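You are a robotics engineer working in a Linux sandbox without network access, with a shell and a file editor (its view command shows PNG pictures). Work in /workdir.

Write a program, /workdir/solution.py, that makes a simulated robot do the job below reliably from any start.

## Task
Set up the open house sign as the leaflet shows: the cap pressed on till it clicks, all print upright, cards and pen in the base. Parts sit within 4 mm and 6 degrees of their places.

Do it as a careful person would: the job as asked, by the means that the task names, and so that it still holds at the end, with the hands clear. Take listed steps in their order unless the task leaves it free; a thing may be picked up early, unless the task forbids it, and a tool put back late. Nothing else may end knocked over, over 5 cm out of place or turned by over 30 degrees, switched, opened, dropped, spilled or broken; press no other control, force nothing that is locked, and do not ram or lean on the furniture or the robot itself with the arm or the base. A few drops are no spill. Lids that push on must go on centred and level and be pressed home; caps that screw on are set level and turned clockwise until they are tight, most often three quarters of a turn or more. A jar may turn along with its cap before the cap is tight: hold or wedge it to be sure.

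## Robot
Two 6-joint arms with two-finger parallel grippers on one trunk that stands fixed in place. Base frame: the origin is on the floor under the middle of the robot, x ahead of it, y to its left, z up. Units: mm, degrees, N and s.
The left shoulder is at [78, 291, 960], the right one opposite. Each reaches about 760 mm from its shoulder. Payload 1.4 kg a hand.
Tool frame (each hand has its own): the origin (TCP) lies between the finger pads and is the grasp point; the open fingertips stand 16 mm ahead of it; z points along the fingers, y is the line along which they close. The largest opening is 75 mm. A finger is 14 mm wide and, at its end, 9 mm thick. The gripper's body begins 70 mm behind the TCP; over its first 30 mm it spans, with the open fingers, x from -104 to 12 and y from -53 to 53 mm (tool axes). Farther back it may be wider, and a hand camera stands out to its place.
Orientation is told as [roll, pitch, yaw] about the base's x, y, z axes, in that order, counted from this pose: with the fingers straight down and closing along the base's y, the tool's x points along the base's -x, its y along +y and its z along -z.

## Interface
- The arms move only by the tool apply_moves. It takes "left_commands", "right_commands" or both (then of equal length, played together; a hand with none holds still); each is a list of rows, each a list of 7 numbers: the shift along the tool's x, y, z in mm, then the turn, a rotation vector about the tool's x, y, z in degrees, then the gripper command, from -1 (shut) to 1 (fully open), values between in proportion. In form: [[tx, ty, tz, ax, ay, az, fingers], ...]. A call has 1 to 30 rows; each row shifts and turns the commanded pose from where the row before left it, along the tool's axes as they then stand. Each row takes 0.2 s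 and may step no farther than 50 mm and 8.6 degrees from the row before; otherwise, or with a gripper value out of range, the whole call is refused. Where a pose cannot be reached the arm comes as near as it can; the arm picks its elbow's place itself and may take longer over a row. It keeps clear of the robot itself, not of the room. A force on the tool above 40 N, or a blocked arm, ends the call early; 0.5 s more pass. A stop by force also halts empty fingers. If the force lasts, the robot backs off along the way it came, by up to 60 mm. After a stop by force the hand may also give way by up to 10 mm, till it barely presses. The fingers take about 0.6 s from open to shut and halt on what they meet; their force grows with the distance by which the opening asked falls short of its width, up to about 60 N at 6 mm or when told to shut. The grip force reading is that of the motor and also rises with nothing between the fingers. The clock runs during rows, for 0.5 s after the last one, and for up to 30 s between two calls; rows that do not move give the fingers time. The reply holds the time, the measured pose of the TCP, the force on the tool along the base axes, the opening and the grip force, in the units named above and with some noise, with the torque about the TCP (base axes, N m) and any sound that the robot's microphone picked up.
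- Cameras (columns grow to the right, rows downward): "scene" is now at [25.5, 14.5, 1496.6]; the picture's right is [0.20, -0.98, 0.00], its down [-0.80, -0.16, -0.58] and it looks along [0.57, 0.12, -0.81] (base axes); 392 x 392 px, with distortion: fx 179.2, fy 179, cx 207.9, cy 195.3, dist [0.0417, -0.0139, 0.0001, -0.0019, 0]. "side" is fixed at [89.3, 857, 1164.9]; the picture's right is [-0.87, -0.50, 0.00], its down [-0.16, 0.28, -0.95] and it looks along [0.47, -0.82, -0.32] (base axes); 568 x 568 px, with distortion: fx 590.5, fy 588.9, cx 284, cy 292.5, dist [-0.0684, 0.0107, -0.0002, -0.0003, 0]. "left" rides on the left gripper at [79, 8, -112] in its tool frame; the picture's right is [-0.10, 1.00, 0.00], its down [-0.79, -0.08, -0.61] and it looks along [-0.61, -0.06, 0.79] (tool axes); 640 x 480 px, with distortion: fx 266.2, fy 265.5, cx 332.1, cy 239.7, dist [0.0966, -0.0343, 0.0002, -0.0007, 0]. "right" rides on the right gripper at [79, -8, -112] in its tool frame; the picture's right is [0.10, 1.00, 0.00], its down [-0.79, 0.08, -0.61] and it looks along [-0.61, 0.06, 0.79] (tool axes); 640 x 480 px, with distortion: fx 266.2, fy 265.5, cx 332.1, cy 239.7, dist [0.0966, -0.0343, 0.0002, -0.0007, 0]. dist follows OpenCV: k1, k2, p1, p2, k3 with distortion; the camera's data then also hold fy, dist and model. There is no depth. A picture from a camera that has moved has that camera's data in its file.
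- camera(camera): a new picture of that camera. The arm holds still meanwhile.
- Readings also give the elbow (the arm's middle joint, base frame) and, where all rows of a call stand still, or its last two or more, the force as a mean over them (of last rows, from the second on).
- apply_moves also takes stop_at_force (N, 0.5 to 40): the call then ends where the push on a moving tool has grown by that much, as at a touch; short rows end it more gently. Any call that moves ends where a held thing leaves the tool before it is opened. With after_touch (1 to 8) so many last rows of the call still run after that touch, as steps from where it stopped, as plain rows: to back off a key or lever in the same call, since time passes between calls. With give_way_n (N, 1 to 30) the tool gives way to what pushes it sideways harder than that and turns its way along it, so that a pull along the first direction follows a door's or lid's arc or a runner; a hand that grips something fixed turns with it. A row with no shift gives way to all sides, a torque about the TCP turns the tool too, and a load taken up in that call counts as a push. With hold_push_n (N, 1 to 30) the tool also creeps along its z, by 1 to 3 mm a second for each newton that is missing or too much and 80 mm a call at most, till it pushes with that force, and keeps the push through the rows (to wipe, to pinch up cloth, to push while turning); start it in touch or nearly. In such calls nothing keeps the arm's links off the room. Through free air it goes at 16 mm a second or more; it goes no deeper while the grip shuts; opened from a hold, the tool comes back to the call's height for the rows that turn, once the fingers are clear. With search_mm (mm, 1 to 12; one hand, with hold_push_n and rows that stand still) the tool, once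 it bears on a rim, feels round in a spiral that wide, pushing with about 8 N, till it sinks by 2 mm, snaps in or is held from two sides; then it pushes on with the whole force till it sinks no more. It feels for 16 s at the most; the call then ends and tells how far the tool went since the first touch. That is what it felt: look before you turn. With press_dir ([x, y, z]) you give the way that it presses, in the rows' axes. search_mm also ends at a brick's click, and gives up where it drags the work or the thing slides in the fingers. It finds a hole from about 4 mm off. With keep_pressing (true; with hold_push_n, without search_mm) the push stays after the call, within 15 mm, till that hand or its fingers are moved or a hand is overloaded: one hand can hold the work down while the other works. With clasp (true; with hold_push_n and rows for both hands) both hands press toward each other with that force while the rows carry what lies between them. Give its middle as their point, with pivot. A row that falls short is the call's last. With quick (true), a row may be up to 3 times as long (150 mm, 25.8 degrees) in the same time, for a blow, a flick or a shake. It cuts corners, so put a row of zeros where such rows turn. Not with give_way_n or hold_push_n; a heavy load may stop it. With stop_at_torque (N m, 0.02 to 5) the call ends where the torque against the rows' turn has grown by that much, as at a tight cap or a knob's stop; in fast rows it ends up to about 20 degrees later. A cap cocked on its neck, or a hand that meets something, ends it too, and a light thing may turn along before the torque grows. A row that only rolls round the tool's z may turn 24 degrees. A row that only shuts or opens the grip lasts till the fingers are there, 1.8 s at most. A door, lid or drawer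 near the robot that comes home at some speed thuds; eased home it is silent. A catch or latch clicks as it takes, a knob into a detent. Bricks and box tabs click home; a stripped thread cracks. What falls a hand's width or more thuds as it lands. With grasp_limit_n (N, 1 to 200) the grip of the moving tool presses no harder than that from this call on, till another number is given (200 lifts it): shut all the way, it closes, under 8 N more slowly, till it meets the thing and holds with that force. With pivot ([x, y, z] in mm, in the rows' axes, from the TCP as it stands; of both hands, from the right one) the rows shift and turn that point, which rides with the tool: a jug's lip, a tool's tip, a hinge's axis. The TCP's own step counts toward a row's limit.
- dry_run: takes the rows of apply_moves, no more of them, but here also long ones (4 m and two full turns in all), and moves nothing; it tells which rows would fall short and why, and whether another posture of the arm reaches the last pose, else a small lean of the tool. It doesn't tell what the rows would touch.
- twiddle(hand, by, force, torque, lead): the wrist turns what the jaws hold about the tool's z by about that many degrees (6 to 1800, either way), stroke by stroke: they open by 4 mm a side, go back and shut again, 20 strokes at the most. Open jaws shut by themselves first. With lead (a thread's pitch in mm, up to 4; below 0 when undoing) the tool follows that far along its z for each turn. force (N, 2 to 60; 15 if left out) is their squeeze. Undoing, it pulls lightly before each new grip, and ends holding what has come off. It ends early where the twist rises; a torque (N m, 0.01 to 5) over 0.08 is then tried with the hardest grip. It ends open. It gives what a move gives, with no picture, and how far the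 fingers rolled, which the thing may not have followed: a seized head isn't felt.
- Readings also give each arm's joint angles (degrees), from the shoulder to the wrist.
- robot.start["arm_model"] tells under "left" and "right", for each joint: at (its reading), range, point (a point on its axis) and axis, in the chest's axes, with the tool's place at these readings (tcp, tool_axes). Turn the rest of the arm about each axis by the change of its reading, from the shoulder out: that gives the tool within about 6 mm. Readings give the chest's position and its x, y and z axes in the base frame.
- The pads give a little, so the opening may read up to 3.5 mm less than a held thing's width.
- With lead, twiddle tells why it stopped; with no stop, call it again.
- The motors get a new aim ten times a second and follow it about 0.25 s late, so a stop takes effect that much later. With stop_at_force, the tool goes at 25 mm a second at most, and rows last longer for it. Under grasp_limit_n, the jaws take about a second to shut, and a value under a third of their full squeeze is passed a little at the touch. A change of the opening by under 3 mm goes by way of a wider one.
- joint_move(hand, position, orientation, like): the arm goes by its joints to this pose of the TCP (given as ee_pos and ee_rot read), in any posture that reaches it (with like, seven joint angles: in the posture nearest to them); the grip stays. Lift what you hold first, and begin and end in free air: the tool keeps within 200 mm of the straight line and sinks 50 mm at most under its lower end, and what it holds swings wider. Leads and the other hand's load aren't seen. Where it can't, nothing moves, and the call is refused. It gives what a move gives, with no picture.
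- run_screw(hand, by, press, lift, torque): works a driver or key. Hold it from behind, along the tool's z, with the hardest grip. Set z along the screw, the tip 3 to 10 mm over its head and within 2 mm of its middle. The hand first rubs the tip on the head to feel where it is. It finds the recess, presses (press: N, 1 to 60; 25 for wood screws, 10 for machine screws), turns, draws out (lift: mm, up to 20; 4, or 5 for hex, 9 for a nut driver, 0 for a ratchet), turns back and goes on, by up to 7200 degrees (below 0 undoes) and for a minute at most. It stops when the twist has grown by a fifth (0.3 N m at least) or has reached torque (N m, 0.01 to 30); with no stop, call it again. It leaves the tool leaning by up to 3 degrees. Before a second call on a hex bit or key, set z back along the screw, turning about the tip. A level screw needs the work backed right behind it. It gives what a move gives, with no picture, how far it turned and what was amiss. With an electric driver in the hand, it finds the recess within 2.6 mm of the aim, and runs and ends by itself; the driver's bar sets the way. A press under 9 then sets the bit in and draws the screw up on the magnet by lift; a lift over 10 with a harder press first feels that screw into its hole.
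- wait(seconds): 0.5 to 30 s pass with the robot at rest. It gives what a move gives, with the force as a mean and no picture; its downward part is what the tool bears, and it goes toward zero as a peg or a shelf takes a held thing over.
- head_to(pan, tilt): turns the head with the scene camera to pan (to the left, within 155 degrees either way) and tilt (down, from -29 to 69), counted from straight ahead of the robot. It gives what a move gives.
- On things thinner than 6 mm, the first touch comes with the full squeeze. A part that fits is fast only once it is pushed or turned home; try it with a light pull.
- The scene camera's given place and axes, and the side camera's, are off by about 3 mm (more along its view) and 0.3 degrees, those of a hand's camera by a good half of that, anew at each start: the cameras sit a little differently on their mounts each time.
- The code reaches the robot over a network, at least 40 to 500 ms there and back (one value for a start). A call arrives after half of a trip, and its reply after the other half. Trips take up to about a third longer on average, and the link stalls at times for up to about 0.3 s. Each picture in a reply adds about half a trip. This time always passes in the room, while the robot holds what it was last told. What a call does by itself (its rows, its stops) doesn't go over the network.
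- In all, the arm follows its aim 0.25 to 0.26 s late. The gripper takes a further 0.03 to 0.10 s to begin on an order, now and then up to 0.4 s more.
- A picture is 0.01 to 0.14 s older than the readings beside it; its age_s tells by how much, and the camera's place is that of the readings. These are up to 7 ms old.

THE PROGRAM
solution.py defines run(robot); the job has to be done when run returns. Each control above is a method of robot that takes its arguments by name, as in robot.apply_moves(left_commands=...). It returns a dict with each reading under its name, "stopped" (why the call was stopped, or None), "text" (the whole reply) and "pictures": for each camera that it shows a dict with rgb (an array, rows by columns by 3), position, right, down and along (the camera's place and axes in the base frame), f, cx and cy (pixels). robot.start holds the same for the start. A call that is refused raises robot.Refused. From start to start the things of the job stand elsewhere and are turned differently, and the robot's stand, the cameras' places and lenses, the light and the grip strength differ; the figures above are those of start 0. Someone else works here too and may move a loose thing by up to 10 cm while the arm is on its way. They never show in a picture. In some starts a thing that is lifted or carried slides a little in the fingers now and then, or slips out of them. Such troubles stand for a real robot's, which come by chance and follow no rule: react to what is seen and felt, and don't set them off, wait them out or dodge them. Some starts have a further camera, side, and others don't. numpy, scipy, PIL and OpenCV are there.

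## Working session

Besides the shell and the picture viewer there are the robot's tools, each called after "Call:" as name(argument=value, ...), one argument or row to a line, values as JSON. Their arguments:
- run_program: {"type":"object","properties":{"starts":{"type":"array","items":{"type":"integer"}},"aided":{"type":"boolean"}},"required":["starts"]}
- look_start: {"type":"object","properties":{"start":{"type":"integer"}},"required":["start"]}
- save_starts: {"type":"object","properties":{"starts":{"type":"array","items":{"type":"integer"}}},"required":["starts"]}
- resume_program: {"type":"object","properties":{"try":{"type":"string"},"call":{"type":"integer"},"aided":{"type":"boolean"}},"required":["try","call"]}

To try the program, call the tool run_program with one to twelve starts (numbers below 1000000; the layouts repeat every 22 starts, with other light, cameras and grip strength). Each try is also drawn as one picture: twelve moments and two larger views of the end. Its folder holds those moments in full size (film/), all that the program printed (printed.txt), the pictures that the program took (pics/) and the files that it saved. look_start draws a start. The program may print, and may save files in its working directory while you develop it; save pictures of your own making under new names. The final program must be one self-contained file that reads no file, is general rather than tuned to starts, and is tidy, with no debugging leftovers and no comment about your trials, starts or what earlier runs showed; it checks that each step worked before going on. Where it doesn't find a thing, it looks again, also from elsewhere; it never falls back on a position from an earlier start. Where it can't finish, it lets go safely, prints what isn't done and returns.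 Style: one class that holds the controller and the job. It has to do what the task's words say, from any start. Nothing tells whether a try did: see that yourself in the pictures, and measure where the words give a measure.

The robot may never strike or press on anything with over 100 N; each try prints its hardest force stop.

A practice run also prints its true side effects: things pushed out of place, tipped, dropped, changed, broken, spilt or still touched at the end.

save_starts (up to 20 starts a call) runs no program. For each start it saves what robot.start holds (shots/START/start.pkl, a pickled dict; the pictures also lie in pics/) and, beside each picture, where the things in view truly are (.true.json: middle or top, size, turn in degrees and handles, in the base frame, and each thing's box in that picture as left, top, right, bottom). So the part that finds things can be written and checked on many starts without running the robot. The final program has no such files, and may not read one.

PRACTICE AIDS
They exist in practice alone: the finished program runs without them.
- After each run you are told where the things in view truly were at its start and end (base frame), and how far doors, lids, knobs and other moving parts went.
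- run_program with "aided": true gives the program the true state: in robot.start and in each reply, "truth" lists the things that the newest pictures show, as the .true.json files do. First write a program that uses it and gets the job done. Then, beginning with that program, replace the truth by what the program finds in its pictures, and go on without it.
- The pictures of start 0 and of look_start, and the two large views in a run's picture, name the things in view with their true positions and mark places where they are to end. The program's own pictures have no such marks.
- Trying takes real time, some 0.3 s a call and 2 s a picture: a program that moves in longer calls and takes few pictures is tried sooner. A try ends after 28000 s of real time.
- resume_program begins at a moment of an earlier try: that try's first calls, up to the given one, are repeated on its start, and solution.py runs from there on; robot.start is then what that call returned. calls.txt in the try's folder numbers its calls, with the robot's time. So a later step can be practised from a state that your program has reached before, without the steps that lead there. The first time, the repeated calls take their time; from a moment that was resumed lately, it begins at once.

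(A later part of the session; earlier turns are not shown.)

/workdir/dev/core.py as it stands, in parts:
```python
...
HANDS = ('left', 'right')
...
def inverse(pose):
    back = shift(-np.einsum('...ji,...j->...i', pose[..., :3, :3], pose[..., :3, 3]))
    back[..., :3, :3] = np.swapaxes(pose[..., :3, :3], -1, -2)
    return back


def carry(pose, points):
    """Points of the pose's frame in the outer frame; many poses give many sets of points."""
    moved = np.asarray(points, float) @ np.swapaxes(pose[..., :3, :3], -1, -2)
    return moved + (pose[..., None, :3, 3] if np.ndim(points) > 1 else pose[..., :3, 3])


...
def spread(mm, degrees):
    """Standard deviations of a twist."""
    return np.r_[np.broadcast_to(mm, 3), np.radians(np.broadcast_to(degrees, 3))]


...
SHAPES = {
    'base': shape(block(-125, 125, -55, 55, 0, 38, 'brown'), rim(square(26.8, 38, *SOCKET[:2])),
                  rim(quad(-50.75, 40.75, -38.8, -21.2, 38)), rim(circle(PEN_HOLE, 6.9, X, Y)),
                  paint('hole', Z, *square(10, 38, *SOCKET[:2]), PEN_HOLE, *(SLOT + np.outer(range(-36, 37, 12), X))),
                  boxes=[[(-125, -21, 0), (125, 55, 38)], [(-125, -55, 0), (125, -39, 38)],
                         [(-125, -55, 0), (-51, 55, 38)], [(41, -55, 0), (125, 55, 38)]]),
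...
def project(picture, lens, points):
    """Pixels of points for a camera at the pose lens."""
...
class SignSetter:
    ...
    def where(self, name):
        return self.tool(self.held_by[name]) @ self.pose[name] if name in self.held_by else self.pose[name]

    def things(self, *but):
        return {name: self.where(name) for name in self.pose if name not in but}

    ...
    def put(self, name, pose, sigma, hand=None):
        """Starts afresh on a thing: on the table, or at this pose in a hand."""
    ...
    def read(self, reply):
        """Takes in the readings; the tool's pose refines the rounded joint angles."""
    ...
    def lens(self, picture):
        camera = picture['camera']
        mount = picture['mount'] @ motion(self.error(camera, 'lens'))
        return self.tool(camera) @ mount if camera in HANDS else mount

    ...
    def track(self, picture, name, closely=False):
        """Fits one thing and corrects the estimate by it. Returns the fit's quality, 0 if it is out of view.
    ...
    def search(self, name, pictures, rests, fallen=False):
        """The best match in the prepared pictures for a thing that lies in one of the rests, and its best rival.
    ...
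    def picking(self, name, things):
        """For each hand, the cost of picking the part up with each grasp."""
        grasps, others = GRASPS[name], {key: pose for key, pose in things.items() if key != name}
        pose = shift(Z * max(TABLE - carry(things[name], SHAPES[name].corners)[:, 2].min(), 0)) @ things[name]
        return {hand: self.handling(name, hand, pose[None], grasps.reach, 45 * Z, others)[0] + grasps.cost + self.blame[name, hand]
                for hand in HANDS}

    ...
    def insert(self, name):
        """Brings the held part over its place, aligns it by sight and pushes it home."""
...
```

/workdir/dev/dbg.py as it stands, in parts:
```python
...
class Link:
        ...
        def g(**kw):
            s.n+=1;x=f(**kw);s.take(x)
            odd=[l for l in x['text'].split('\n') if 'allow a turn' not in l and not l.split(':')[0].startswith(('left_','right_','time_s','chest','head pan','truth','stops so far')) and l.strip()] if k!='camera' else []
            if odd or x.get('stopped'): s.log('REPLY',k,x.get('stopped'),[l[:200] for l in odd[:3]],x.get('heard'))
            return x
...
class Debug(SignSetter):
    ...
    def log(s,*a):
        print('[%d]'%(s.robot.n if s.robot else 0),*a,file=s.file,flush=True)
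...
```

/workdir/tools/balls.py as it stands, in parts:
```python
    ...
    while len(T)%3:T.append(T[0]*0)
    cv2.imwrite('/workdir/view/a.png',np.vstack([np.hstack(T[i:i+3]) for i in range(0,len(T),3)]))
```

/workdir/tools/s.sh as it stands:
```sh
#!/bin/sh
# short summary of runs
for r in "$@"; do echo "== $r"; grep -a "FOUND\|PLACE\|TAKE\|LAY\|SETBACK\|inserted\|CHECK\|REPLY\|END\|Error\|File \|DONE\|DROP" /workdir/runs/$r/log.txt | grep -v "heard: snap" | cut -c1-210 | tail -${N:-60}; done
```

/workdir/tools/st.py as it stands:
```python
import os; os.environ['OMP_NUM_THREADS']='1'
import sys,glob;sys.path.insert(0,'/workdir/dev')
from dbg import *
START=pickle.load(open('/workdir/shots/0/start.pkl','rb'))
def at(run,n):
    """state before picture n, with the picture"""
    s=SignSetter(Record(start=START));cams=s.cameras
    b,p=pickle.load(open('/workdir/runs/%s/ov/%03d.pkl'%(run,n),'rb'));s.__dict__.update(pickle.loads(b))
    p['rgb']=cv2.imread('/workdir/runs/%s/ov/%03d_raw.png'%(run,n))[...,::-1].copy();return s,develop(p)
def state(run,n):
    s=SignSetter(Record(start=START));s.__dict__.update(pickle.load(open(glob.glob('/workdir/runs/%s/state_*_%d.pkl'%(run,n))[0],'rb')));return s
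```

Call:
run_program(
  starts=[320,323,324,326,327,329],
)

```text
start 320: the program ran to its end; ended at 1169 s after 464 calls; force stops 0; side effects: none; picture: runs/036_start320/film.png
truly, at the start (base frame, mm): sign base middle [537.0, 47.0, 759.0], turned -89.0 degrees; sign post middle [516.0, 229.0, 753.0], turned -87.0 degrees; sign arm middle [579.0, 341.0, 763.0], turned -8.0 degrees; sign panel middle [648.0, -232.0, 815.0], turned -111.0 degrees; open house strip middle [596.0, -212.0, 767.0], turned -111.0 degrees; business card pack middle [404.0, -168.0, 748.0], turned -113.0 degrees; pen middle [458.0, -288.0, 756.0], turned -110.0 degrees; post cap middle [366.0, 373.0, 758.0], turned -111.0 degrees; pen rest middle [458.0, -288.0, 747.0], turned -110.0 degrees
truly, at the end (base frame, mm): sign base middle [470.0, 51.0, 759.0], turned -34.0 degrees; sign post middle [409.0, 118.0, 873.0], turned -124.0 degrees; sign arm middle [475.0, 66.0, 966.0], turned -34.0 degrees; sign panel middle [499.0, 46.0, 893.0], turned -34.0 degrees; open house strip middle [506.0, 53.0, 987.0], turned -34.0 degrees; business card pack middle [448.0, 30.0, 789.0], turned -34.0 degrees; pen middle [534.0, -29.0, 812.0], turned -79.0 degrees; post cap middle [410.0, 117.0, 1002.0], turned 146.0 degrees; silk gladiolus middle [524.0, 525.0, 776.0], turned -90.0 degrees; stem rest middle [516.0, 600.0, 759.0], turned -90.0 degrees; silk gladiolus middle [524.0, 600.0, 776.0], turned -90.0 degrees; silk gladiolus middle [524.0, 675.0, 776.0], turned -90.0 degrees; pen rest middle [457.0, -289.0, 747.0], turned -110.0 degrees
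Setback with the cards: stopped in row 12 (right hand): the held thing left the tool; the commanded pose is now the measured one.
The sign is set up.

start 323: the program ran to its end; ended at 1505 s after 520 calls; force stops 0; side effects: none; picture: runs/036_start323/film.png
truly, at the start (base frame, mm): sign base middle [420.0, 218.0, 759.0], turned -146.0 degrees; sign post middle [360.0, 371.0, 753.0], turned -86.0 degrees; sign arm middle [613.0, 539.0, 763.0], turned 39.0 degrees; sign panel middle [550.0, -61.0, 815.0], turned -89.0 degrees; open house strip middle [494.0, -62.0, 767.0], turned -89.0 degrees; business card pack middle [288.0, -6.0, 748.0], turned -66.0 degrees; pen middle [300.0, -113.0, 756.0], turned -69.0 degrees; post cap middle [428.0, 638.0, 758.0], turned 57.0 degrees; pen rest middle [300.0, -113.0, 747.0], turned -69.0 degrees; slotted holder middle [522.0, -61.0, 749.0], turned -89.0 degrees; leaflet middle [686.0, 180.0, 873.0], turned -90.0 degrees; silk gladiolus middle [424.0, 725.0, 776.0], turned -90.0 degrees
truly, at the end (base frame, mm): sign base middle [420.0, 218.0, 759.0], turned -146.0 degrees; sign post middle [506.0, 249.0, 873.0], turned -56.0 degrees; sign arm middle [433.0, 207.0, 966.0], turned -146.0 degrees; sign panel middle [405.0, 192.0, 893.0], turned -146.0 degrees; open house strip middle [409.0, 185.0, 987.0], turned -146.0 degrees; business card pack middle [408.0, 246.0, 789.0], turned -147.0 degrees; pen middle [320.0, 187.0, 812.0], turned -152.0 degrees; post cap middle [504.0, 248.0, 1002.0], turned 34.0 degrees; silk gladiolus middle [424.0, 725.0, 776.0], turned -90.0 degrees; silk gladiolus middle [424.0, 800.0, 776.0], turned -90.0 degrees; stem rest middle [416.0, 800.0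, 759.0], turned -90.0 degrees
truly, parts that move: chandelier switch turns from -24 (shut) to 24 (open) degrees: 24 at the start, 24 to 24 on the way, 24 at the end
Setback with the cap: it is not where it was.
Setback with the pen: no free way.
Setback with the pen: no free way.
The sign is set up.

start 324: the program ran to its end; ended at 1207 s after 472 calls; force stops 0; side effects: none; picture: runs/036_start324/film.png
truly, at the start (base frame, mm): sign base middle [450.0, 149.0, 759.0], turned -12.0 degrees; sign post middle [486.0, 262.0, 753.0], turned -89.0 degrees; sign arm middle [651.0, 356.0, 763.0], turned -9.0 degrees; sign panel middle [548.0, -128.0, 815.0], turned -80.0 degrees; open house strip middle [493.0, -137.0, 767.0], turned -80.0 degrees; business card pack middle [379.0, -131.0, 748.0], turned -76.0 degrees; pen middle [353.0, -257.0, 756.0], turned -113.0 degrees; post cap middle [394.0, 408.0, 758.0], turned 6.0 degrees; silk gladiolus middle [474.0, 575.0, 776.0], turned -90.0 degrees; pen rest middle [353.0, -257.0, 747.0], turned -113.0 degrees; stem rest middle [466.0, 650.0, 759.0], turned -90.0 degrees; silk gladiolus middle [474.0, 650.0, 776.0], turned -90.0 degrees; slotted holder middle [521.0, -133.0, 749.0], turned -80.0 degrees; silk gladiolus middle [474.0, 725.0, 776.0], turned -90.0 degrees
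truly, at the end (base frame, mm): sign base middle [449.0, 150.0, 759.0], turned -14.0 degrees; sign post middle [368.0, 192.0, 873.0], turned -104.0 degrees; sign arm middle [449.0, 166.0, 966.0], turned -14.0 degrees; sign panel middle [478.0, 156.0, 893.0], turned -14.0 degrees; open house strip middle [483.0, 164.0, 987.0], turned -14.0 degrees; business card pack middle [438.0, 123.0, 789.0], turned -14.0 degrees; pen middle [539.0, 97.0, 812.0], turned -39.0 degrees; post cap middle [370.0, 192.0, 1002.0], turned -13.0 degrees; silk gladiolus middle [474.0, 575.0, 776.0], turned -90.0 degrees; silk gladiolus middle [474.0, 650.0, 776.0], turned -90.0 degrees; stem rest middle [466.0, 650.0, 759.0], turned -90.0 degrees; silk gladiolus middle [474.0, 725.0, 776.0], turned -90.0 degrees; pen rest middle [351.0, -253.0, 747.0], turned -116.0 degrees
The sign is set up.

start 326: the program ran to its end; ended at 1141 s after 451 calls; force stops 0; side effects: none; picture: runs/036_start326/film.png
truly, at the start (base frame, mm): sign base middle [556.0, 99.0, 759.0], turned 141.0 degrees; sign post middle [571.0, 276.0, 753.0], turned -84.0 degrees; sign arm middle [491.0, 367.0, 763.0], turned 6.0 degrees; sign panel middle [696.0, -213.0, 815.0], turned -108.0 degrees; open house strip middle [643.0, -196.0, 767.0], turned -108.0 degrees; business card pack middle [483.0, -90.0, 748.0], turned -65.0 degrees; pen middle [484.0, -266.0, 756.0], turned -116.0 degrees; post cap middle [475.0, 474.0, 758.0], turned 134.0 degrees; pen rest middle [484.0, -266.0, 747.0], turned -116.0 degrees
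truly, at the end (base frame, mm): sign base middle [493.0, 138.0, 759.0], turned -8.0 degrees; sign post middle [408.0, 172.0, 873.0], turned -98.0 degrees; sign arm middle [491.0, 155.0, 966.0], turned -8.0 degrees; sign panel middle [521.0, 147.0, 893.0], turned -8.0 degrees; open house strip middle [524.0, 156.0, 987.0], turned -8.0 degrees; business card pack middle [483.0, 110.0, 789.0], turned -8.0 degrees; pen middle [587.0, 95.0, 812.0], turned -18.0 degrees; post cap middle [410.0, 172.0, 1002.0], turned 82.0 degrees; silk gladiolus middle [574.0, 575.0, 776.0], turned -90.0 degrees; stem rest middle [566.0, 650.0, 759.0], turned -90.0 degrees; silk gladiolus middle [574.0, 650.0, 776.0], turned -90.0 degrees; pen rest middle [484.0, -266.0, 747.0], turned -115.0 degrees
The sign is set up.

start 327: the program ran to its end; ended at 1335 s after 511 calls; force stops 0; side effects: none; picture: runs/036_start327/film.png
truly, at the start (base frame, mm): sign base middle [514.0, 136.0, 759.0], turned -11.0 degrees; sign post middle [515.0, 309.0, 753.0], turned -82.0 degrees; sign arm middle [560.0, 433.0, 763.0], turned 11.0 degrees; sign panel middle [621.0, -65.0, 815.0], turned -77.0 degrees; open house strip middle [566.0, -77.0, 767.0], turned -77.0 degrees; business card pack middle [366.0, -96.0, 748.0], turned -82.0 degrees; pen middle [480.0, -224.0, 756.0], turned -93.0 degrees; post cap middle [460.0, 521.0, 758.0], turned 157.0 degrees; pen rest middle [480.0, -224.0, 747.0], turned -93.0 degrees; silk gladiolus middle [524.0, 625.0, 776.0], turned -90.0 degrees; stem rest middle [516.0, 700.0, 759.0], turned -90.0 degrees; silk gladiolus middle [524.0, 700.0, 776.0], turned -90.0 degrees
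truly, at the end (base frame, mm): sign base middle [457.0, 179.0, 759.0], turned -10.0 degrees; sign post middle [373.0, 215.0, 873.0], turned -100.0 degrees; sign arm middle [455.0, 195.0, 966.0], turned -10.0 degrees; sign panel middle [484.0, 187.0, 893.0], turned -10.0 degrees; open house strip middle [489.0, 195.0, 987.0], turned -10.0 degrees; business card pack middle [446.0, 151.0, 789.0], turned -10.0 degrees; pen middle [551.0, 135.0, 812.0], turned 69.0 degrees; post cap middle [375.0, 215.0, 1002.0], turned 80.0 degrees; silk gladiolus middle [524.0, 625.0, 776.0], turned -90.0 degrees; silk gladiolus middle [524.0, 700.0, 776.0], turned -90.0 degrees; stem rest middle [516.0, 700.0, 759.0], turned -90.0 degrees
truly, parts that move: chandelier switch turns from -24 (shut) to 24 (open) degrees: 24 at the start, 24 to 24 on the way, 24 at the end
Setback with the base: the hand does not get there.
The sign is set up.

start 329: the program ran to its end; ended at 1139 s after 450 calls; force stops 0; side effects: none; picture: runs/036_start329/film.png
truly, at the start (base frame, mm): sign base middle [467.0, 180.0, 759.0], turned 11.0 degrees; sign post middle [485.0, 392.0, 753.0], turned -81.0 degrees; sign arm middle [355.0, 545.0, 763.0], turned -13.0 degrees; sign panel middle [590.0, -35.0, 815.0], turned -111.0 degrees; open house strip middle [538.0, -15.0, 767.0], turned -111.0 degrees; business card pack middle [346.0, 6.0, 748.0], turned -101.0 degrees; pen middle [349.0, -105.0, 756.0], turned -76.0 degrees; post cap middle [268.0, 294.0, 758.0], turned 173.0 degrees; pen rest middle [349.0, -105.0, 747.0], turned -76.0 degrees
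truly, at the end (base frame, mm): sign base middle [468.0, 180.0, 759.0], turned 11.0 degrees; sign post middle [377.0, 184.0, 873.0], turned -169.0 degrees; sign arm middle [461.0, 195.0, 966.0], turned 11.0 degrees; sign panel middle [491.0, 198.0, 893.0], turned 11.0 degrees; open house strip middle [492.0, 208.0, 987.0], turned 11.0 degrees; business card pack middle [468.0, 150.0, 789.0], turned 11.0 degrees; pen middle [569.0, 168.0, 812.0], turned -29.0 degrees; post cap middle [379.0, 185.0, 1002.0], turned -78.0 degrees; silk gladiolus middle [424.0, 725.0, 776.0], turned -90.0 degrees; silk gladiolus middle [424.0, 800.0, 776.0], turned -90.0 degrees; stem rest middle [416.0, 800.0, 759.0], turned -90.0 degrees
truly, parts that move: chandelier switch turns from -24 (shut) to 24 (open) degrees: 24 at the start, 24 to 24 on the way, 24 at the end
The sign is set up.
```

View /workdir/runs/036_start320/film.png

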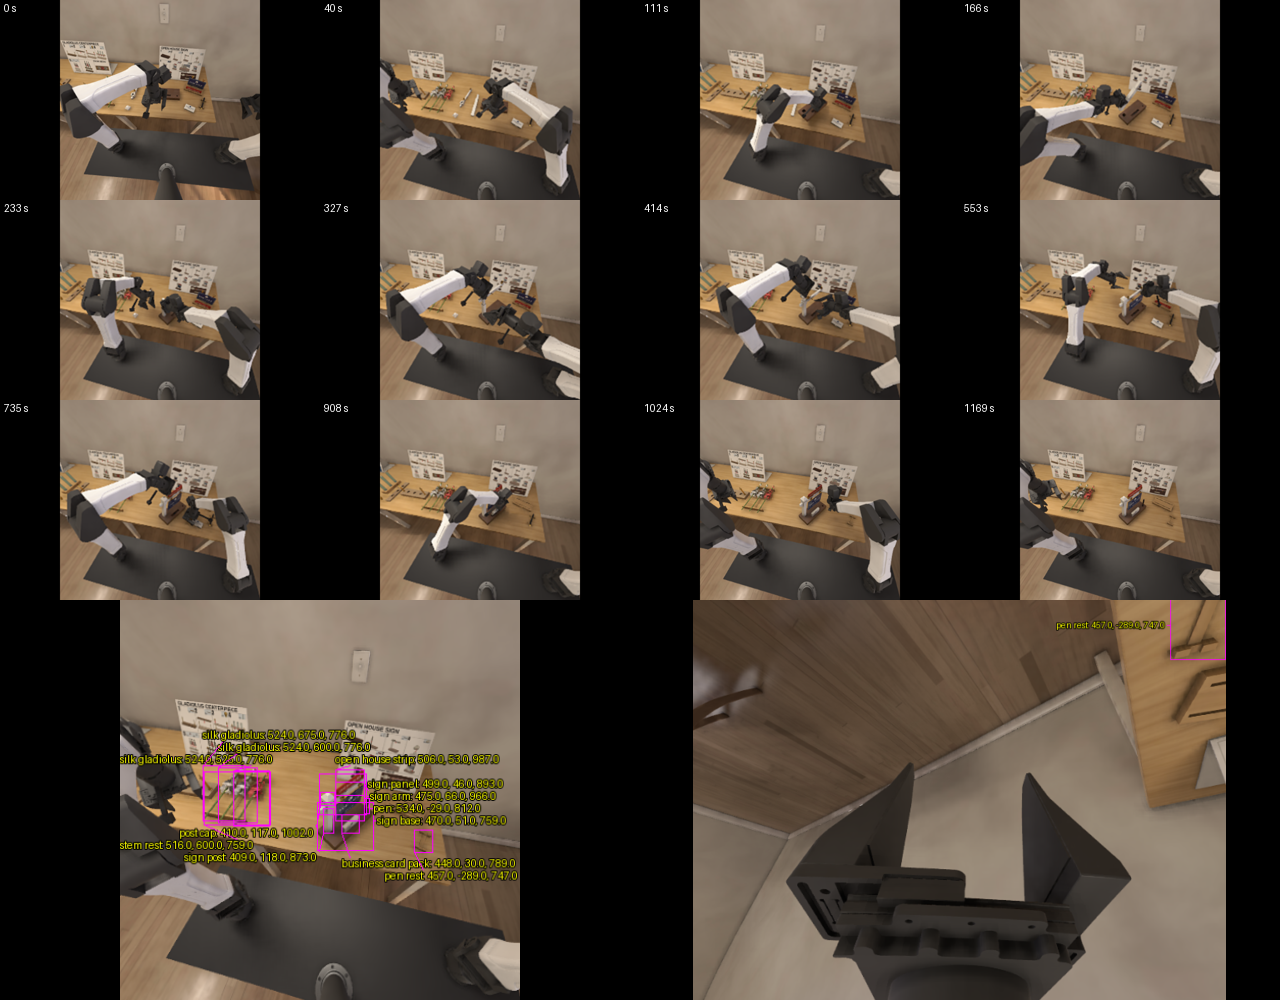

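```bash
cd /workdir; ls runs/036_start320 runs/036_start320/film | grep -v state; cat runs/036_start320/printed.txt; for r in 320 323 324 326 327 329; do N=70 sh tools/s.sh 036_start$r | grep -v "CHECK\|inserted\|DONE\|FOUND" | cut -c1-150; done
```

```text
runs/036_start320:
calls.txt
film
film.png
log.txt
ov
pics
printed.txt
solution.py

runs/036_start320/film:
00_0s.png
01_40s.png
02_111s.png
03_166s.png
04_233s.png
05_327s.png
06_414s.png
07_553s.png
08_735s.png
09_908s.png
10_1024s.png
11_1169s.png
Setback with the cards: stopped in row 12 (right hand): the held thing left the tool; the commanded pose is now the measured one.
The sign is set up.
== 036_start320
[23] PLACE [536.6  45.2] -89 inf -> [471.4  48.6] -34 58
[23] TAKE base left 1
[32] LAY base [471.4  48.6 740. ] -34
[42] TAKE post left 25
[56] TAKE post right 158
[96] TAKE arm left 8
[147] TAKE cap left 6
[196] TAKE panel right 17
[232] TAKE strip right 204
[248] TAKE strip left 16
[295] TAKE cards right 5
[309] REPLY apply_moves stopped in row 12 (right hand): the held thing left the tool; the commanded pose is now the measured one ['stopped in row 12 (
[311] SETBACK cards stopped in row 12 (right hand): the held thing left the tool; the commanded pose is now the measured one ['work', 'bring', 'bring'
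[332] TAKE cards right 7
[348] TAKE cards left 60
[394] TAKE pen right 25
[464] END real 1472 cpu 396 sim 1168
== 036_start323
[25] PLACE [418.6 219.9] -146 56
[25] TAKE post left 74
[67] TAKE arm left 10
[82] LAY arm [326.6 597.3 740. ] -50
[92] TAKE arm left 22
[178] TAKE cap left 47
[183] SETBACK cap it is not where it was ['work', 'bring', 'bring', 'take', 'take', 'confirm']
[217] TAKE cap left 6
[262] TAKE panel left 5
[307] TAKE strip right 204
[345] TAKE cards left 0
[368] TAKE cards right 71
[411] TAKE pen left 20
[411] SETBACK pen no free way ['work', 'bring', 'bring', 'take', 'take', 'travel']
[425] TAKE pen left 2
[426] SETBACK pen no free way ['work', 'bring', 'bring', 'take', 'take', 'travel']
[446] TAKE pen left 22
[520] END real 1739 cpu 541 sim 1504
== 036_start324
[23] PLACE [445.6 155.8] -12 48
[23] TAKE post left 25
[39] TAKE post right 162
[86] TAKE arm left 8
[149] TAKE cap left 32
[206] TAKE panel right 7
[254] TAKE strip left 16
[299] TAKE cards right 3
[316] TAKE cards left 44
[399] TAKE pen right 23
[472] END real 1362 cpu 307 sim 1207
== 036_start326
[25] PLACE [553.2 100.7] 141 inf -> [561.4 100.1] -125 inf -> [487.9 142.2] -8 59
[25] TAKE base left 8
[35] LAY base [561.4 100.1 740. ] -125
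[45] TAKE base left 2
[56] LAY base [487.9 142.2 740. ] -8
[66] TAKE post left 28
[79] TAKE post right 158
[121] TAKE arm left 8
[171] TAKE cap left 19
[226] TAKE panel right 7
[264] TAKE strip right 192
[280] TAKE strip left 16
[324] TAKE cards right 14
[342] TAKE cards left 24
[374] TAKE pen right 25
[451] END real 1371 cpu 360 sim 1141
== 036_start327
[23] PLACE [516.5 135.5] -11 67 -> [479.5 182.9] -8 58
[23] TAKE base left 1
[42] SETBACK base the hand does not get there ['work', 'place_base', 'place_base', 'take', 'take', 'settle', 'settle']
[49] PLACE [517.1 135.3] -11 67 -> [459.6 177.5] -9 58
[49] TAKE base left 1
[60] LAY base [459.6 177.5 740. ] -9
[67] TAKE post left 25
[79] TAKE post right 162
[123] TAKE arm left 8
[176] TAKE cap left 32
[240] TAKE panel right 7
[294] TAKE strip left 16
[346] TAKE cards right 5
[361] TAKE cards left 60
[409] TAKE pen right 15
[428] TAKE pen left 94
[511] END real 1550 cpu 417 sim 1335
== 036_start329
[23] PLACE [468.1 180.2] 11 60
[23] TAKE post left 13
[64] TAKE arm left 8
[113] TAKE cap left 34
[158] TAKE panel right 7
[202] TAKE strip left 95
[248] TAKE cards right 7
[264] TAKE cards left 60
[360] TAKE pen right 5
[450] END real 1411 cpu 338 sim 1139
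```

```bash
cd /workdir; for r in 320 323 324 326 327 329; do echo $r $(grep -a -c "heard: snap" runs/036_start$r/log.txt) $(grep -a "REPLY" runs/036_start$r/log.txt | grep -a -o "heard: [a-z]*" | tr '\n' ' '); done; awk -F'[][]' '$2>=285 && $2<=450' runs/036_start329/log.txt | cut -c1-150 | grep -v "SAVED\|watch" | head -130
```

```text
320 1 heard: snap
323 1 heard: snap
324 1 heard: snap
326 1 heard: snap
327 1 heard: snap
329 1 heard: snap
[285] look left  ~ bas 0.88 car 0.93
[287] look left cards 0.95 ~ bas 0.94 pan 0.67
[289] look right base 0.88 cards 0.81 ~ 
[289]    offset 24.5 [-0.9 -0.2  0. ] [ 0.4  0.5 -0.5] doubt 0.30
[291] look left base 0.74 cards 0.92 ~ pan 0.73
[291]    offset 14.0 [ 0.7 -1.4  0. ] [-0.2 -0.3  0.4] doubt 0.34
[292] look right base 0.88 cards 0.87 ~ 
[292]    offset 14.1 [ 0.5 -1.2  0. ] [-0.1 -0.3  0.5] doubt 0.28
[293] settle left 1 miss [ 0.1 -0.6 -0.6 -0.1  0.  -0.5]
[294] look left base 0.86 cards 0.91 ~ pan 0.70
[294]    offset 10.5 [-0.2  0.1  0. ] [0.1 0.1 0.4] doubt 0.32
[295] look right base 0.83 cards 0.86 ~ 
[295]    offset 10.4 [-0.1  0.1  0. ] [0.1 0.1 0.4] doubt 0.25
[296] push cards F -1 along 7.1 [-0.9  1.2  0. ] [0.4 0.4 0.4] lag [-0.1  1.6  0.4 -2.   0.9  0.6]
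[297] push cards F -1 along 6.6 [ 4.4 -0.4  0. ] [ 0.2 -0.6  0.2] lag [-0.1  1.9  0.3  1.6 -1.2  1.1]
[298] push cards F 0 along 6.6 [ 4.3 -0.3  0. ] [ 0.3 -0.6 -0.1] lag [-0.1  2.1  0.3  1.4 -1.8 -1.1]
[299] push cards F 2 along 6.4 [ 5.2 -0.8  0. ] [-0.1 -1.   0.2] lag [-0.2 -1.   1.5 -1.3 -1.9 -0.7]
[300] push cards F 4 along 6.0 [ 5.9 -1.1  0. ] [-0.2 -1.2  0.2] lag [-0.3 -0.5  1.7 -0.7 -2.3 -0.5]
[301] look left base 0.83 cards 1.00 ~ pan 0.71
[301]    offset 6.1 [ 5.9 -0.5  0. ] [-0.3 -1.3  0. ] doubt 0.32
[302] look right base 0.85 cards 0.90 ~ 
[302]    offset 6.1 [ 5.9 -0.4  0. ] [-0.2 -1.3  0.1] doubt 0.26
[304] look left base 0.67 cards 0.81 ~ pan 0.77
[304]    offset 7.3 [-1.8  2.1  0. ] [0.3 0.4 0.1] doubt 0.50
[305] look right base 0.82 cards 0.89 ~ 
[305]    offset 7.4 [-1.9  2.3  0. ] [0.4 0.5 0.3] doubt 0.30
[308] settle left 3 miss [-0.4  0.8 -0.1  0.  -0.   0.3]
[310] find base 0.20(468,179,10) 0.08(468,177,-170) 0.03(467,166,41) 0.03(554,210,-178) 0.02(464,172,-137) 0.01(569,187,-2)
[310] look left base 0.58 cards 0.92 ~ pan 0.74
[310]    offset 9.8 [ 1.9 -1.7  0. ] [-0.3 -0.2 -0.3] doubt 0.37
[311] look right base 0.71 cards 0.77 ~ 
[311]    offset 9.7 [ 2.  -1.7  0. ] [-0.3 -0.3 -0.3] doubt 0.31
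[312] settle left 1 miss [ 0.1  0.1 -0.5 -0.  -0.1  0.4]
[313] look left base 0.64 cards 0.80 ~ pan 0.74
[313]    offset 8.6 [ 0.7 -0.3  0. ] [-0.3  0.8 -0.7] doubt 0.54
[314] look right base 0.77 cards 0.90 ~ 
[314]    offset 10.4 [0.  0.3 0. ] [ 0.1  0.2 -0.4] doubt 0.72
[315] push cards F -1 along 7.7 [ 1.2 -1.8  0. ] [-0.1  0.  -0.5] lag [ 0.2  1.5 -0.5 -1.4 -0.7  0.9]
[316] push cards F 0 along 7.5 [ 1.4 -2.2  0. ] [-0.1 -0.  -0.2] lag [ 0.2  2.  -0.5 -1.4  1.2  1.4]
[317] push cards F 2 along 8.2 [ 2.6 -0.8  0. ] [-0.2 -0.5  0.1] lag [-0.1 -0.8  1.4 -1.9  0.5 -0.7]
[318] push cards F 4 along 8.0 [ 2.5 -1.5  0. ] [-0.4 -0.4 -0.2] lag [-0.2 -0.4  1.8 -1.5  0.4 -0.5]
[319] look left base 0.77 cards 0.99 ~ pan 0.74
[319]    offset 6.0 [ 3.2 -1.9  0. ] [ 0.8 -0.2 -0.1] doubt 0.42
[320] look right base 0.81 cards 0.92 ~ 
[320]    offset 7.6 [ 2.3 -1.4  0. ] [-0.2 -0.3 -0.2] doubt 0.72
[322] look left base 0.68 cards 0.99 ~ pan 0.80
[322]    offset 8.4 [-1.4  1.1  0. ] [ 0.2  0.5 -0.2] doubt 0.35
[323] look right base 0.79 cards 0.86 ~ 
[323]    offset 8.6 [-1.5  1.2  0. ] [ 0.2  0.5 -0. ] doubt 0.24
[324] settle left 1 miss [-0.7  0.5 -0.2  0.1 -0.  -0.3]
[325] look left base 0.64 cards 0.91 ~ pan 0.75
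[325]    offset 9.4 [ 0.7 -0.6  0. ] [-0.3  0.1  0.3] doubt 0.22
[326] look right base 0.72 cards 0.96 ~ 
[326]    offset 9.4 [ 0.7 -0.6  0. ] [-0.3  0.   0.3] doubt 0.20
[327] push cards F -1 along 7.7 [ 1.2 -1.2  0. ] [-0.3  0.1  0.5] lag [-0.2  1.2 -0.8 -1.2  0.4  0.9]
[328] push cards F 0 along 7.9 [ 5.2 -2.9  0. ] [-0.7 -0.6  0.2] lag [-0.1  2.  -0.7  1.8  0.5  1. ]
[329] push cards F 2 along 7.9 [ 5.6 -2.6  0. ] [-0.7 -1.   0.3] lag [-0.2 -1.   1.5 -1.   0.5 -0.8]
[330] push cards F 4 along 7.6 [ 5.4 -2.4  0. ] [-0.9 -0.8  0.2] lag [-0.1 -0.4  1.8 -0.8  0.4 -0.7]
[331] look left base 0.77 cards 0.95 ~ pan 0.80
[331]    offset 7.7 [ 4.8 -2.4  0. ] [-0.9 -0.4 -0. ] doubt 0.30
[332] look right base 0.83 cards 0.85 ~ 
[332]    offset 7.7 [ 4.8 -2.3  0. ] [-0.8 -0.4  0.1] doubt 0.24
[334] look left base 0.79 cards 0.90 ~ pan 0.76
[334]    offset 8.2 [-1.1  3.3  0. ] [0.2 0.7 0.3] doubt 0.27
[335] look right base 0.84 cards 0.83 ~ 
[335]    offset 8.3 [-1.1  3.3  0. ] [0.2 0.7 0.3] doubt 0.22
[336] settle left 1 miss [-0.3 -0.5  0.1  0.1 -0.1 -0.4]
[337] look left base 0.80 cards 0.87 ~ pan 0.77
[337]    offset 8.6 [0.5 0.5 0. ] [-0.4  0.4  0.3] doubt 0.20
[338] look right base 0.75 cards 0.84 ~ 
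[338]    offset 8.6 [0.5 0.5 0. ] [-0.3  0.4  0.3] doubt 0.18
[339] push cards F -1 along 7.6 [ 2.8 -1.7  0. ] [-0.6 -0.2  0.3] lag [ 0.4  1.8  0.4 -1.2 -1.3  0.6]
[340] push cards F 0 along 7.6 [ 2.9 -1.7  0. ] [-0.6 -0.2  0.3] lag [ 0.4  2.1  0.4 -1.2 -1.   0.6]
[341] push cards F 2 along 7.4 [ 4.  -1.5  0. ] [-0.4 -0.6  0.1] lag [-0.  -1.   1.6 -1.5  0.4 -0.7]
[342] push cards F 4 along 7.2 [ 3.8 -1.9  0. ] [-0.2 -0.6 -0. ] lag [-0.2 -0.7  2.2 -1.6 -0.5 -0.6]
[343] look left base 0.82 cards 0.96 ~ pan 0.74
[343]    offset 7.4 [ 3.3 -2.2  0. ] [-0.3 -0.1 -0.5] doubt 0.29
[344] look right base 0.85 cards 0.93 ~ 
[344]    offset 7.4 [ 3.3 -2.1  0. ] [-0.2 -0.1 -0.3] doubt 0.24
[346] look left base 0.83 cards 0.91 ~ pan 0.75
[346]    offset 8.2 [-0.2  1.2  0. ] [-0.   0.4  0.2] doubt 0.36
[347] look right base 0.83 cards 0.91 ~ 
[347]    offset 8.2 [-0.1  1.4  0. ] [0.1 0.4 0.4] doubt 0.27
[350] settle left 3 miss [-0.6  0.3  0.1  0.1 -0.2  0.3]
[351] look left base 0.71 cards 0.93 ~ pan 0.76
[351]    offset 9.9 [-0.5 -0.3  0. ] [-1.8  1.4 -0.7] doubt 0.44
[352] look right base 0.73 cards 0.90 ~ 
[352]    offset 8.3 [ 0.8 -0.5  0. ] [-0.3  0.5 -0.2] doubt 0.72
[353] push cards F -1 along 5.1 [ 0.4 -0.1  0. ] [-0.2  0.6  0.4] lag [-0.1  1.2  0.4 -1.  -1.   0.8]
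[354] push cards F -1 along 0.0 [-0.5  0.9  0. ] [0.1 1.  0.4] lag [-0.1  1.4  0.4 -1.7 -1.   0.8]
[355] look left base 0.69 cards 0.91 ~ pan 0.78
[355]    offset -0.0 [-0.7  1.   0. ] [0.1 1.  0.7] doubt 0.50
[356] look right base 0.83 cards 0.88 ~ 
[356]    offset -0.2 [-0.4  1.   0. ] [0.1 0.9 0.7] doubt 0.30
[357] grip left 32.0 -> 32.3 0.1
[359] look left cards 0.94 ~ bas 0.67 pan 0.83
[360] look right cards 0.86 ~ bas 0.82
[360] inserted cards  [-0.7  0.5  0.7  0.2  0.1  0.2]
[360] DONE cards real 1101 sim 864
[360] TAKE pen right 5
[360] route right False None 0.0s
[360] route left False 4 11.1s
[367] look right pen 0.77 ~ bas 0.87
[369] look right pen 0.74 ~ bas 0.79
[371] look right pen 0.77 ~ 
[373] settle right 2 miss [-0.2 -0.6 -0.6  0.5 -0.1 -0.1]
[374] grip right 0 -> 10.1 53.9
[376] look right pen 0.92 ~ bas 0.97
[376] in hand [ 0.9  0.3  1.5  0.1 -1.4 -0.2] width 10.1 lag [-0.4 -1.9 -1.4  1.8 -0.9 -0.9]
[376] INSERT pen
[376] route right True 2 2.9s
[379] look right  ~ bas 1.00 pan 1.00 car 0.75 pen 0.75
[381] look right pen 0.87 ~ bas 0.78 pan 1.00 car 0.83
[383] look left base 0.86 pen 0.50 ~ arm 0.96 pan 1.00
[383]    offset 43.3 [-0.4 -3.1  0. ] [-1.4  1.6 -0.3] doubt 0.80
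[387] look left base 0.92 pen 0.67 ~ pos 1.00 arm 0.60 pan 0.78 car 1.00
[387]    offset 29.6 [2.7 0.7 0. ] [ 0.1 -2.3  0.1] doubt 1.32
[391] look left base 0.93 pen 0.00 ~ pos 0.98 pan 0.74 car 0.82
[391]    offset 33.7 [0.8 0.3 0. ] [-0.2 -0.1 -0.1] doubt 1.34
[393] look right base 0.84 pen 0.74 ~ pan 0.90 car 0.71
[393]    offset 35.4 [-3.6  1.3  0. ] [0.2 2.1 0.1] doubt 0.78
[394] look left base 0.96 pen 0.00 ~ pos 1.00 pan 0.81 car 0.80
[394]    offset 35.2 [-3.2  1.5  0. ] [ 0.   1.8 -0.1] doubt 0.69
[395] settle right 1 miss [ 0.4  0.2  0.   0.2 -0.5  0. ]
[396] look right base 0.92 pen 0.72 ~ pan 0.90 car 0.66
[396]    offset 29.5 [-2.2 -0.4  0. ] [-0.8  1.7 -0.2] doubt 0.69
[397] look left base 0.94 pen 0.00 ~ pos 1.00 pan 0.77 car 0.84
[397]    offset 29.5 [-2.2 -0.4  0. ] [-0.8  1.7 -0.2] doubt 0.69
[398] settle right 1 miss [-0.3  0.4 -0.4  0.4 -0.4  0. ]
[399] look right base 0.88 pen 0.76 ~ pan 0.87 car 0.87
```

```bash
cd /workdir; awk -F'[][]' '$2>=466 && $2<=522' runs/035_start301/log.txt | cut -c1-200 | grep -v "SAVED\|watch" | head -50; cat > /tmp/t.py <<'E'
import sys;sys.path.insert(0,'/workdir/tools')
from st import *
for run,n in (('035_start301',494),('035_start307',270)):
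    s=state(run,n)
    print(s.where('strip').round(2),s.where('holder').round(2))
    P=s.picking('strip',s.things());print({h:np.sort(P[h])[:3] for h in HANDS})
    P=s.picking('strip',s.things('holder'));print({h:np.sort(P[h])[:3] for h in HANDS})
E
python3 /tmp/t.py; ls runs/035_start301/ov | grep pkl | awk -F. '$1>=480 && $1<=495' | tr '\n' ' '
```

```text
[466] look right strip 0.91[0.8 5.  0.7] ~ bas 0.82 pan 0.88 car 0.88
[466] tracked holder 0.79 -0.37 -1.50 0.00
[468] look right strip 0.88[0.6 6.  0.6] ~ bas 0.97 arm 0.65 pan 0.97 car 0.83
[468] in hand [-0.9  0.   0.3  0.3 -0.5  0. ] width 3.0 lag [ 0.2 -2.1  0.3  1.6  1.1 -1.2]
[468] INSERT strip
[468] route right True 2 2.1s
[469] route right True 5 3.8s
[470] DROP strip [496.8 -53.9 824.5]
[471] grip right 28.0 -> 27.9 0.1
[472] grip right 0 -> 0.1 38.5
[472] SETBACK strip the held thing left the tool ['work', 'bring', 'bring', 'insert', 'insert', 'carry_to', 'travel', 'glide']
[473] grip left 52.1 -> 52.2 0.1
[474] grip right 12.1 -> 12.1 0.0
[477] look left  ~ bas 0.83 pos 0.72 arm 0.85 pan 0.72
[479] look left  ~ bas 0.86 arm 0.76 cap 0.89 pan 0.42
[482] look left  ~ bas 0.90 pos 0.89
[484] look left  ~ bas 1.00 arm 0.69 pan 0.85 car 0.79
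[487] look right  ~ car 0.59 pen 0.69
[489] look right  ~ bas 0.97
[492] find base 0.18(396,232,-161) 0.09(396,232,18) 0.04(401,222,-127) 0.03(432,298,109) 0.02(404,223,56) 0.01(394,218,-34)
[492] look right  ~ bas 0.49 pos 0.97 arm 0.64 pan 0.87 car 0.71 pen 0.86
[494] look right  ~ bas 0.97 pos 0.71 arm 0.80 cap 0.64 pan 0.41 car 0.89 pen 0.60
[494] find strip 0.54p(499,-53,-99) 0.53p(499,-53,-99) 0.36(503,-60,-101) 0.30(511,-26,-100) 0.23(496,-100,-99) 0.22p(509,-62,70) 0.20p(506,-69,-109) 0.20(517,-58,-99)
[494] tracked strip 1.00 1.00 0.00 0.00 0.72 0.95 0.00 0.00
[494] SETBACK strip no way to bring it to its place ['work', 'bring', 'bring', 'first_move']
[495] grip left 64.2 -> 64.2 0.0
[496] grip right 24.1 -> 24.0 0.0
[500] look left  ~ bas 0.78 arm 0.69 pan 0.71 str 1.00
[502] look left  ~ bas 0.82 pos 0.92 arm 0.79 cap 0.56 str 1.00
[505] look left  ~ bas 0.92 pos 0.99 arm 0.75 pan 0.69
[507] look left  ~ bas 1.00 pos 0.82 arm 0.73 pan 1.00
[510] look right  ~ str 0.79 car 0.78 pen 0.74
[512] look right  ~ str 0.86
[515] find base 0.23(397,233,-161) 0.15(396,233,18) 0.04(392,240,48) 0.04(315,-230,0) 0.02(397,232,-125) 0.02(320,242,-72)
[515] look right  ~ bas 0.55 pos 0.93 arm 0.74 str 0.90 car 0.87 pen 0.88
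[517] look right  ~ bas 0.83 pos 0.77 arm 0.74 pan 0.70 str 0.77 car 0.94 pen 0.73
[520] look right cap 0.56[-0.2  4.   0.4] ~ bas 0.87 pos 0.76 arm 0.83 pan 0.67
[522] look left cap 0.68[-0.6  4.2 -0.4] ~ bas 0.98 pos 0.94 arm 0.70 pan 0.89
[522] SETBACK strip no way to bring it to its place ['work', 'bring', 'bring', 'first_move']
[[  0.2   1.    0.  497.3]
 [  1.   -0.2   0.  -54.6]
 [  0.    0.   -1.  798.9]
 [  0.    0.    0.    1. ]] [[  0.    1.   -0.  522.8]
 [ -1.    0.    0.  -54.3]
 [  0.    0.    1.  740.1]
 [  0.    0.    0.    1. ]]
{'left': array([inf, inf, inf]), 'right': array([inf, inf, inf])}
{'left': array([inf, inf, inf]), 'right': array([inf, inf, inf])}
[[  0.2   1.    0.1 553.5]
 [  1.   -0.2   0.   -8.8]
 [  0.1   0.1  -1.  787.3]
 [  0.    0.    0.    1. ]] [[ -0.4   0.9   0.  566.1]
 [ -0.9  -0.4   0.  -25.5]
 [  0.    0.    1.  740. ]
 [  0.    0.    0.    1. ]]
{'left': array([inf, inf, inf]), 'right': array([inf, inf, inf])}
{'left': array([inf, inf, inf]), 'right': array([inf, inf, inf])}
482.pkl 484.pkl 487.pkl 489.pkl 491.pkl 492.pkl 494.pkl 
```

```bash
cd /workdir; cat > /tmp/t.py <<'E'
import sys;sys.path.insert(0,'/workdir/tools')
from st import *
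def rect(run,n,name,pose=None,side=-1):
    s,p=at(run,n)
    if pose is not None: s.put(name,pose,spread(2,2))
    s.track(p,name);M=s.where(name);lens=s.lens(p)
    side=np.sign(carry(inverse(M),lens[:3,3])[1])
    u,v=np.meshgrid(np.arange(-80,80,.25)*-side,np.arange(46,-4,-.25))
    pts=np.stack([u,0*u+2*side,v],-1).reshape(-1,3)
    px=project(p,lens,carry(M,pts)).reshape(*u.shape,2).astype(np.float32)
    im=cv2.remap(p['rgb'][...,::-1].copy(),px,None,cv2.INTER_CUBIC);cv2.putText(im,'%s %d side %d'%(run,n,side),(4,14),0,.5,(0,255,255),1);return im
P=state('035_start301',494).where('strip')
t=[rect('035_start301',n,'strip',P) for n in (477,479,487,489)]
for run in ('036_start320','036_start329'):
    L=[l for l in open('/workdir/runs/%s/log.txt'%run) if 'look' in l and 'strip' in l]
    for l in L[-4:]: t.append(rect(run,int(l[1:l.index(']')]),'strip'))
cv2.imwrite('/workdir/view/a.png',np.vstack([np.hstack(t[i:i+2]) for i in range(0,len(t),2)]))
E
python3 /tmp/t.py
```

```text
(no output)
```

View /workdir/view/a.png

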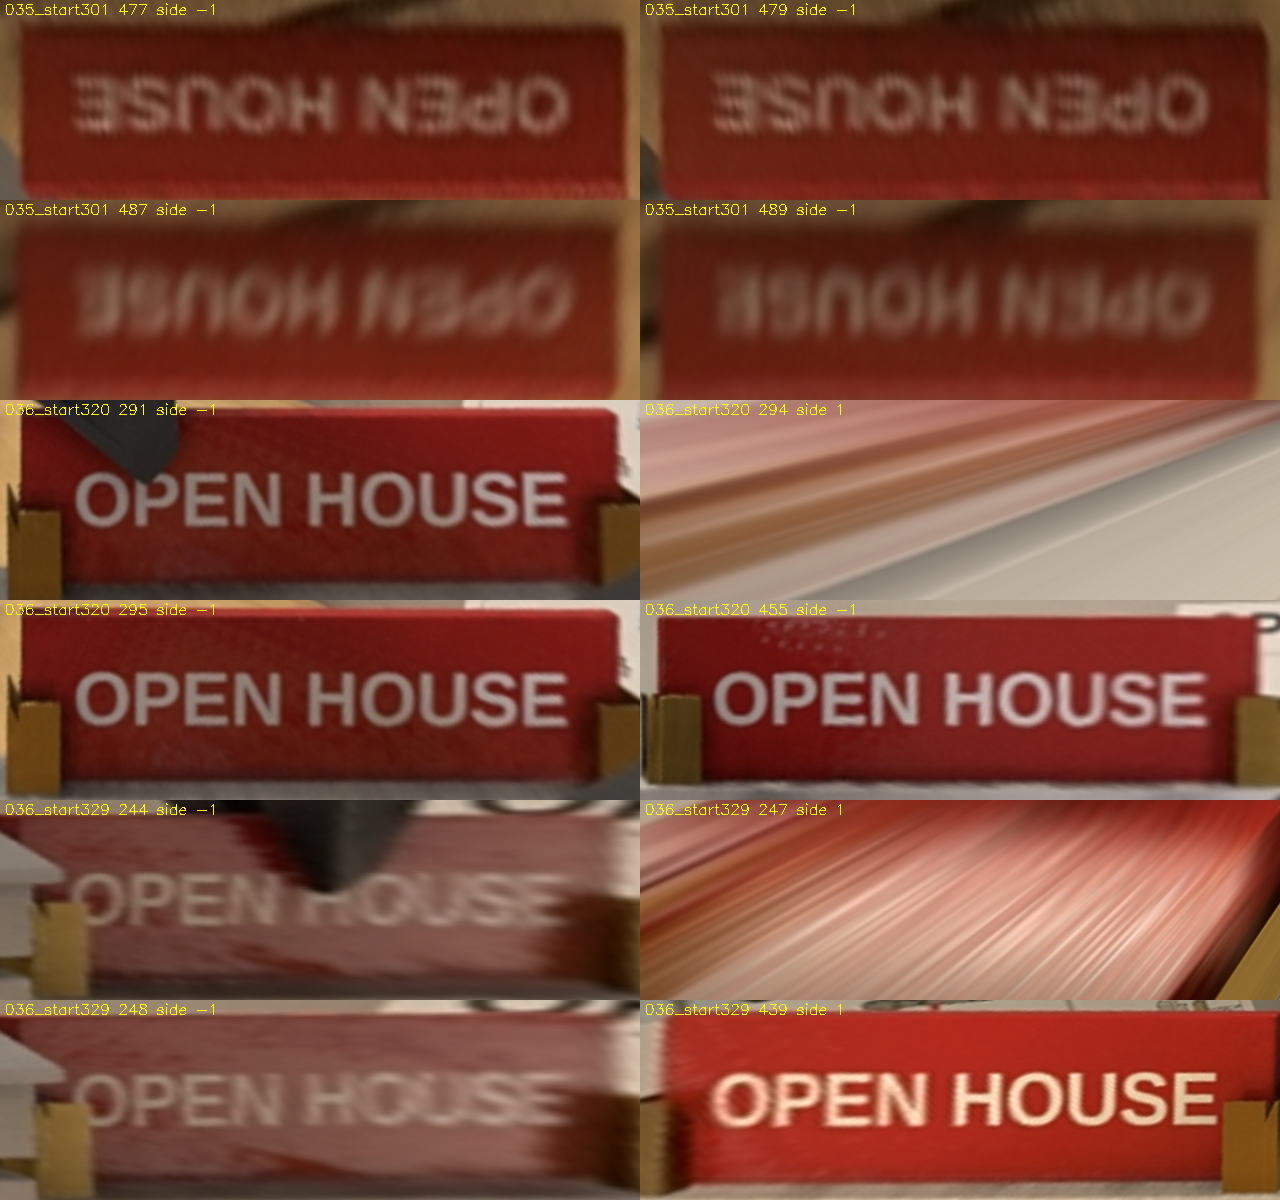

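```bash
cd /workdir; cat > /tmp/t.py <<'E'
import sys,re;sys.path.insert(0,'/workdir/tools')
from st import *
for d in sorted(glob.glob('/workdir/runs/0[23]*')):
    if not os.path.exists(d+'/log.txt'): continue
    L=open(d+'/log.txt',errors='ignore').read().split('\n');run=os.path.basename(d)
    calls=open(d+'/calls.txt').read().split('\n')
    tm={}
    for c in calls:
        m=re.match(r'\s*(\d+)\D+([\d.]+)',c)
        if m: tm[int(m[1])]=float(m[2])
    for i,l in enumerate(L):
        if 'REPLY' in l and 'left the tool' in l:
            n=int(l[1:l.index(']')]);g=[x for x in L[:i] if re.search(r'grip \w+ 0 ->',x)]
            if not g: continue
            gn=int(g[-1][1:g[-1].index(']')]);sb=[x for x in L[i:] if 'SETBACK' in x][:1]
            try:
                s=state(run,int(sb[0][1:sb[0].index(']')]));nm=list(s.held_by)[0];c=carry(s.where(nm),SHAPES[nm].centre).round()
            except Exception as e: nm,c='?',''
            print(run,nm,'grip',gn,'drop',n,'dt %.1f'%(tm.get(n,0)-tm.get(gn,0)),re.search(r'row \d+',l)[0],c,sb[0].split('[')[-1][-60:] if sb else '')
E
python3 /tmp/t.py; head -5 runs/036_start320/calls.txt | cut -c1-200; sed -n 305,311p runs/036_start320/calls.txt | cut -c1-200
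```

```text
023_start8 base grip 30 drop 33 dt 6.6 row 8 [503. 200. 812.] ring', 'lay', 'lay', 'carry_to', 'travel', 'glide', 'drive']
026_start9 base grip 48 drop 62 dt 55.2 row 7 [568.  73. 785.] ', 'bring', 'bring', 'lay', 'lay', 'slide', 'drive', 'send']
029_start223 base grip 31 drop 32 dt 3.8 row 12 [535. 175. 831.] se', 'place_base', 'take', 'take', 'slide', 'drive', 'send']
029_start240 arm grip 115 drop 118 dt 8.9 row 12 [534. 385. 965.] ', 'insert', 'carry_to', 'travel', 'glide', 'drive', 'send']
029_start240 pen grip 701 drop 710 dt 25.9 row 5 [333. 195. 913.] ', 'insert', 'carry_to', 'travel', 'glide', 'drive', 'send']
030_start243 cards grip 329 drop 338 dt 23.9 row 9 [446. 137. 836.] ', 'insert', 'carry_to', 'travel', 'glide', 'drive', 'send']
031_start264 base grip 32 drop 42 dt 48.3 row 17 [589.  99. 854.] lay', 'lay', 'carry_to', 'travel', 'glide', 'drive', 'send']
032_start280 post grip 31 drop 32 dt 3.0 row 11 [491. 260. 799.]  'bring', 'bring', 'take', 'take', 'slide', 'drive', 'send']
035_start298 base grip 64 drop 67 dt 9.4 row 23 [502.  25. 829.] y', 'carry_to', 'travel', 'glide', 'glide', 'drive', 'send']
035_start298 strip grip 410 drop 413 dt 34.1 row 1 [ 552. -182.  790.] g', 'carry_to', 'travel', 'glide', 'glide', 'drive', 'send']
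035_start304 base grip 69 drop 73 dt 7.8 row 1 [564.  78. 867.] y', 'carry_to', 'travel', 'glide', 'glide', 'drive', 'send']
035_start304 base grip 129 drop 133 dt 7.6 row 1 [576.  97. 869.] y', 'carry_to', 'travel', 'glide', 'glide', 'drive', 'send']
036_start320 cards grip 308 drop 309 dt 4.2 row 12 [ 398. -168.  791.]  'bring', 'bring', 'take', 'take', 'slide', 'drive', 'send']
1 0.8 s joint_move
2 1.7 s joint_move
3 3.0 s head_to
4 6.3 s apply_moves
5 9.0 s apply_moves
305 739.3 s apply_moves
306 741.4 s apply_moves
307 743.1 s apply_moves
308 744.6 s apply_moves
309 748.8 s apply_moves
310 749.6 s joint_move
311 750.5 s joint_move
```

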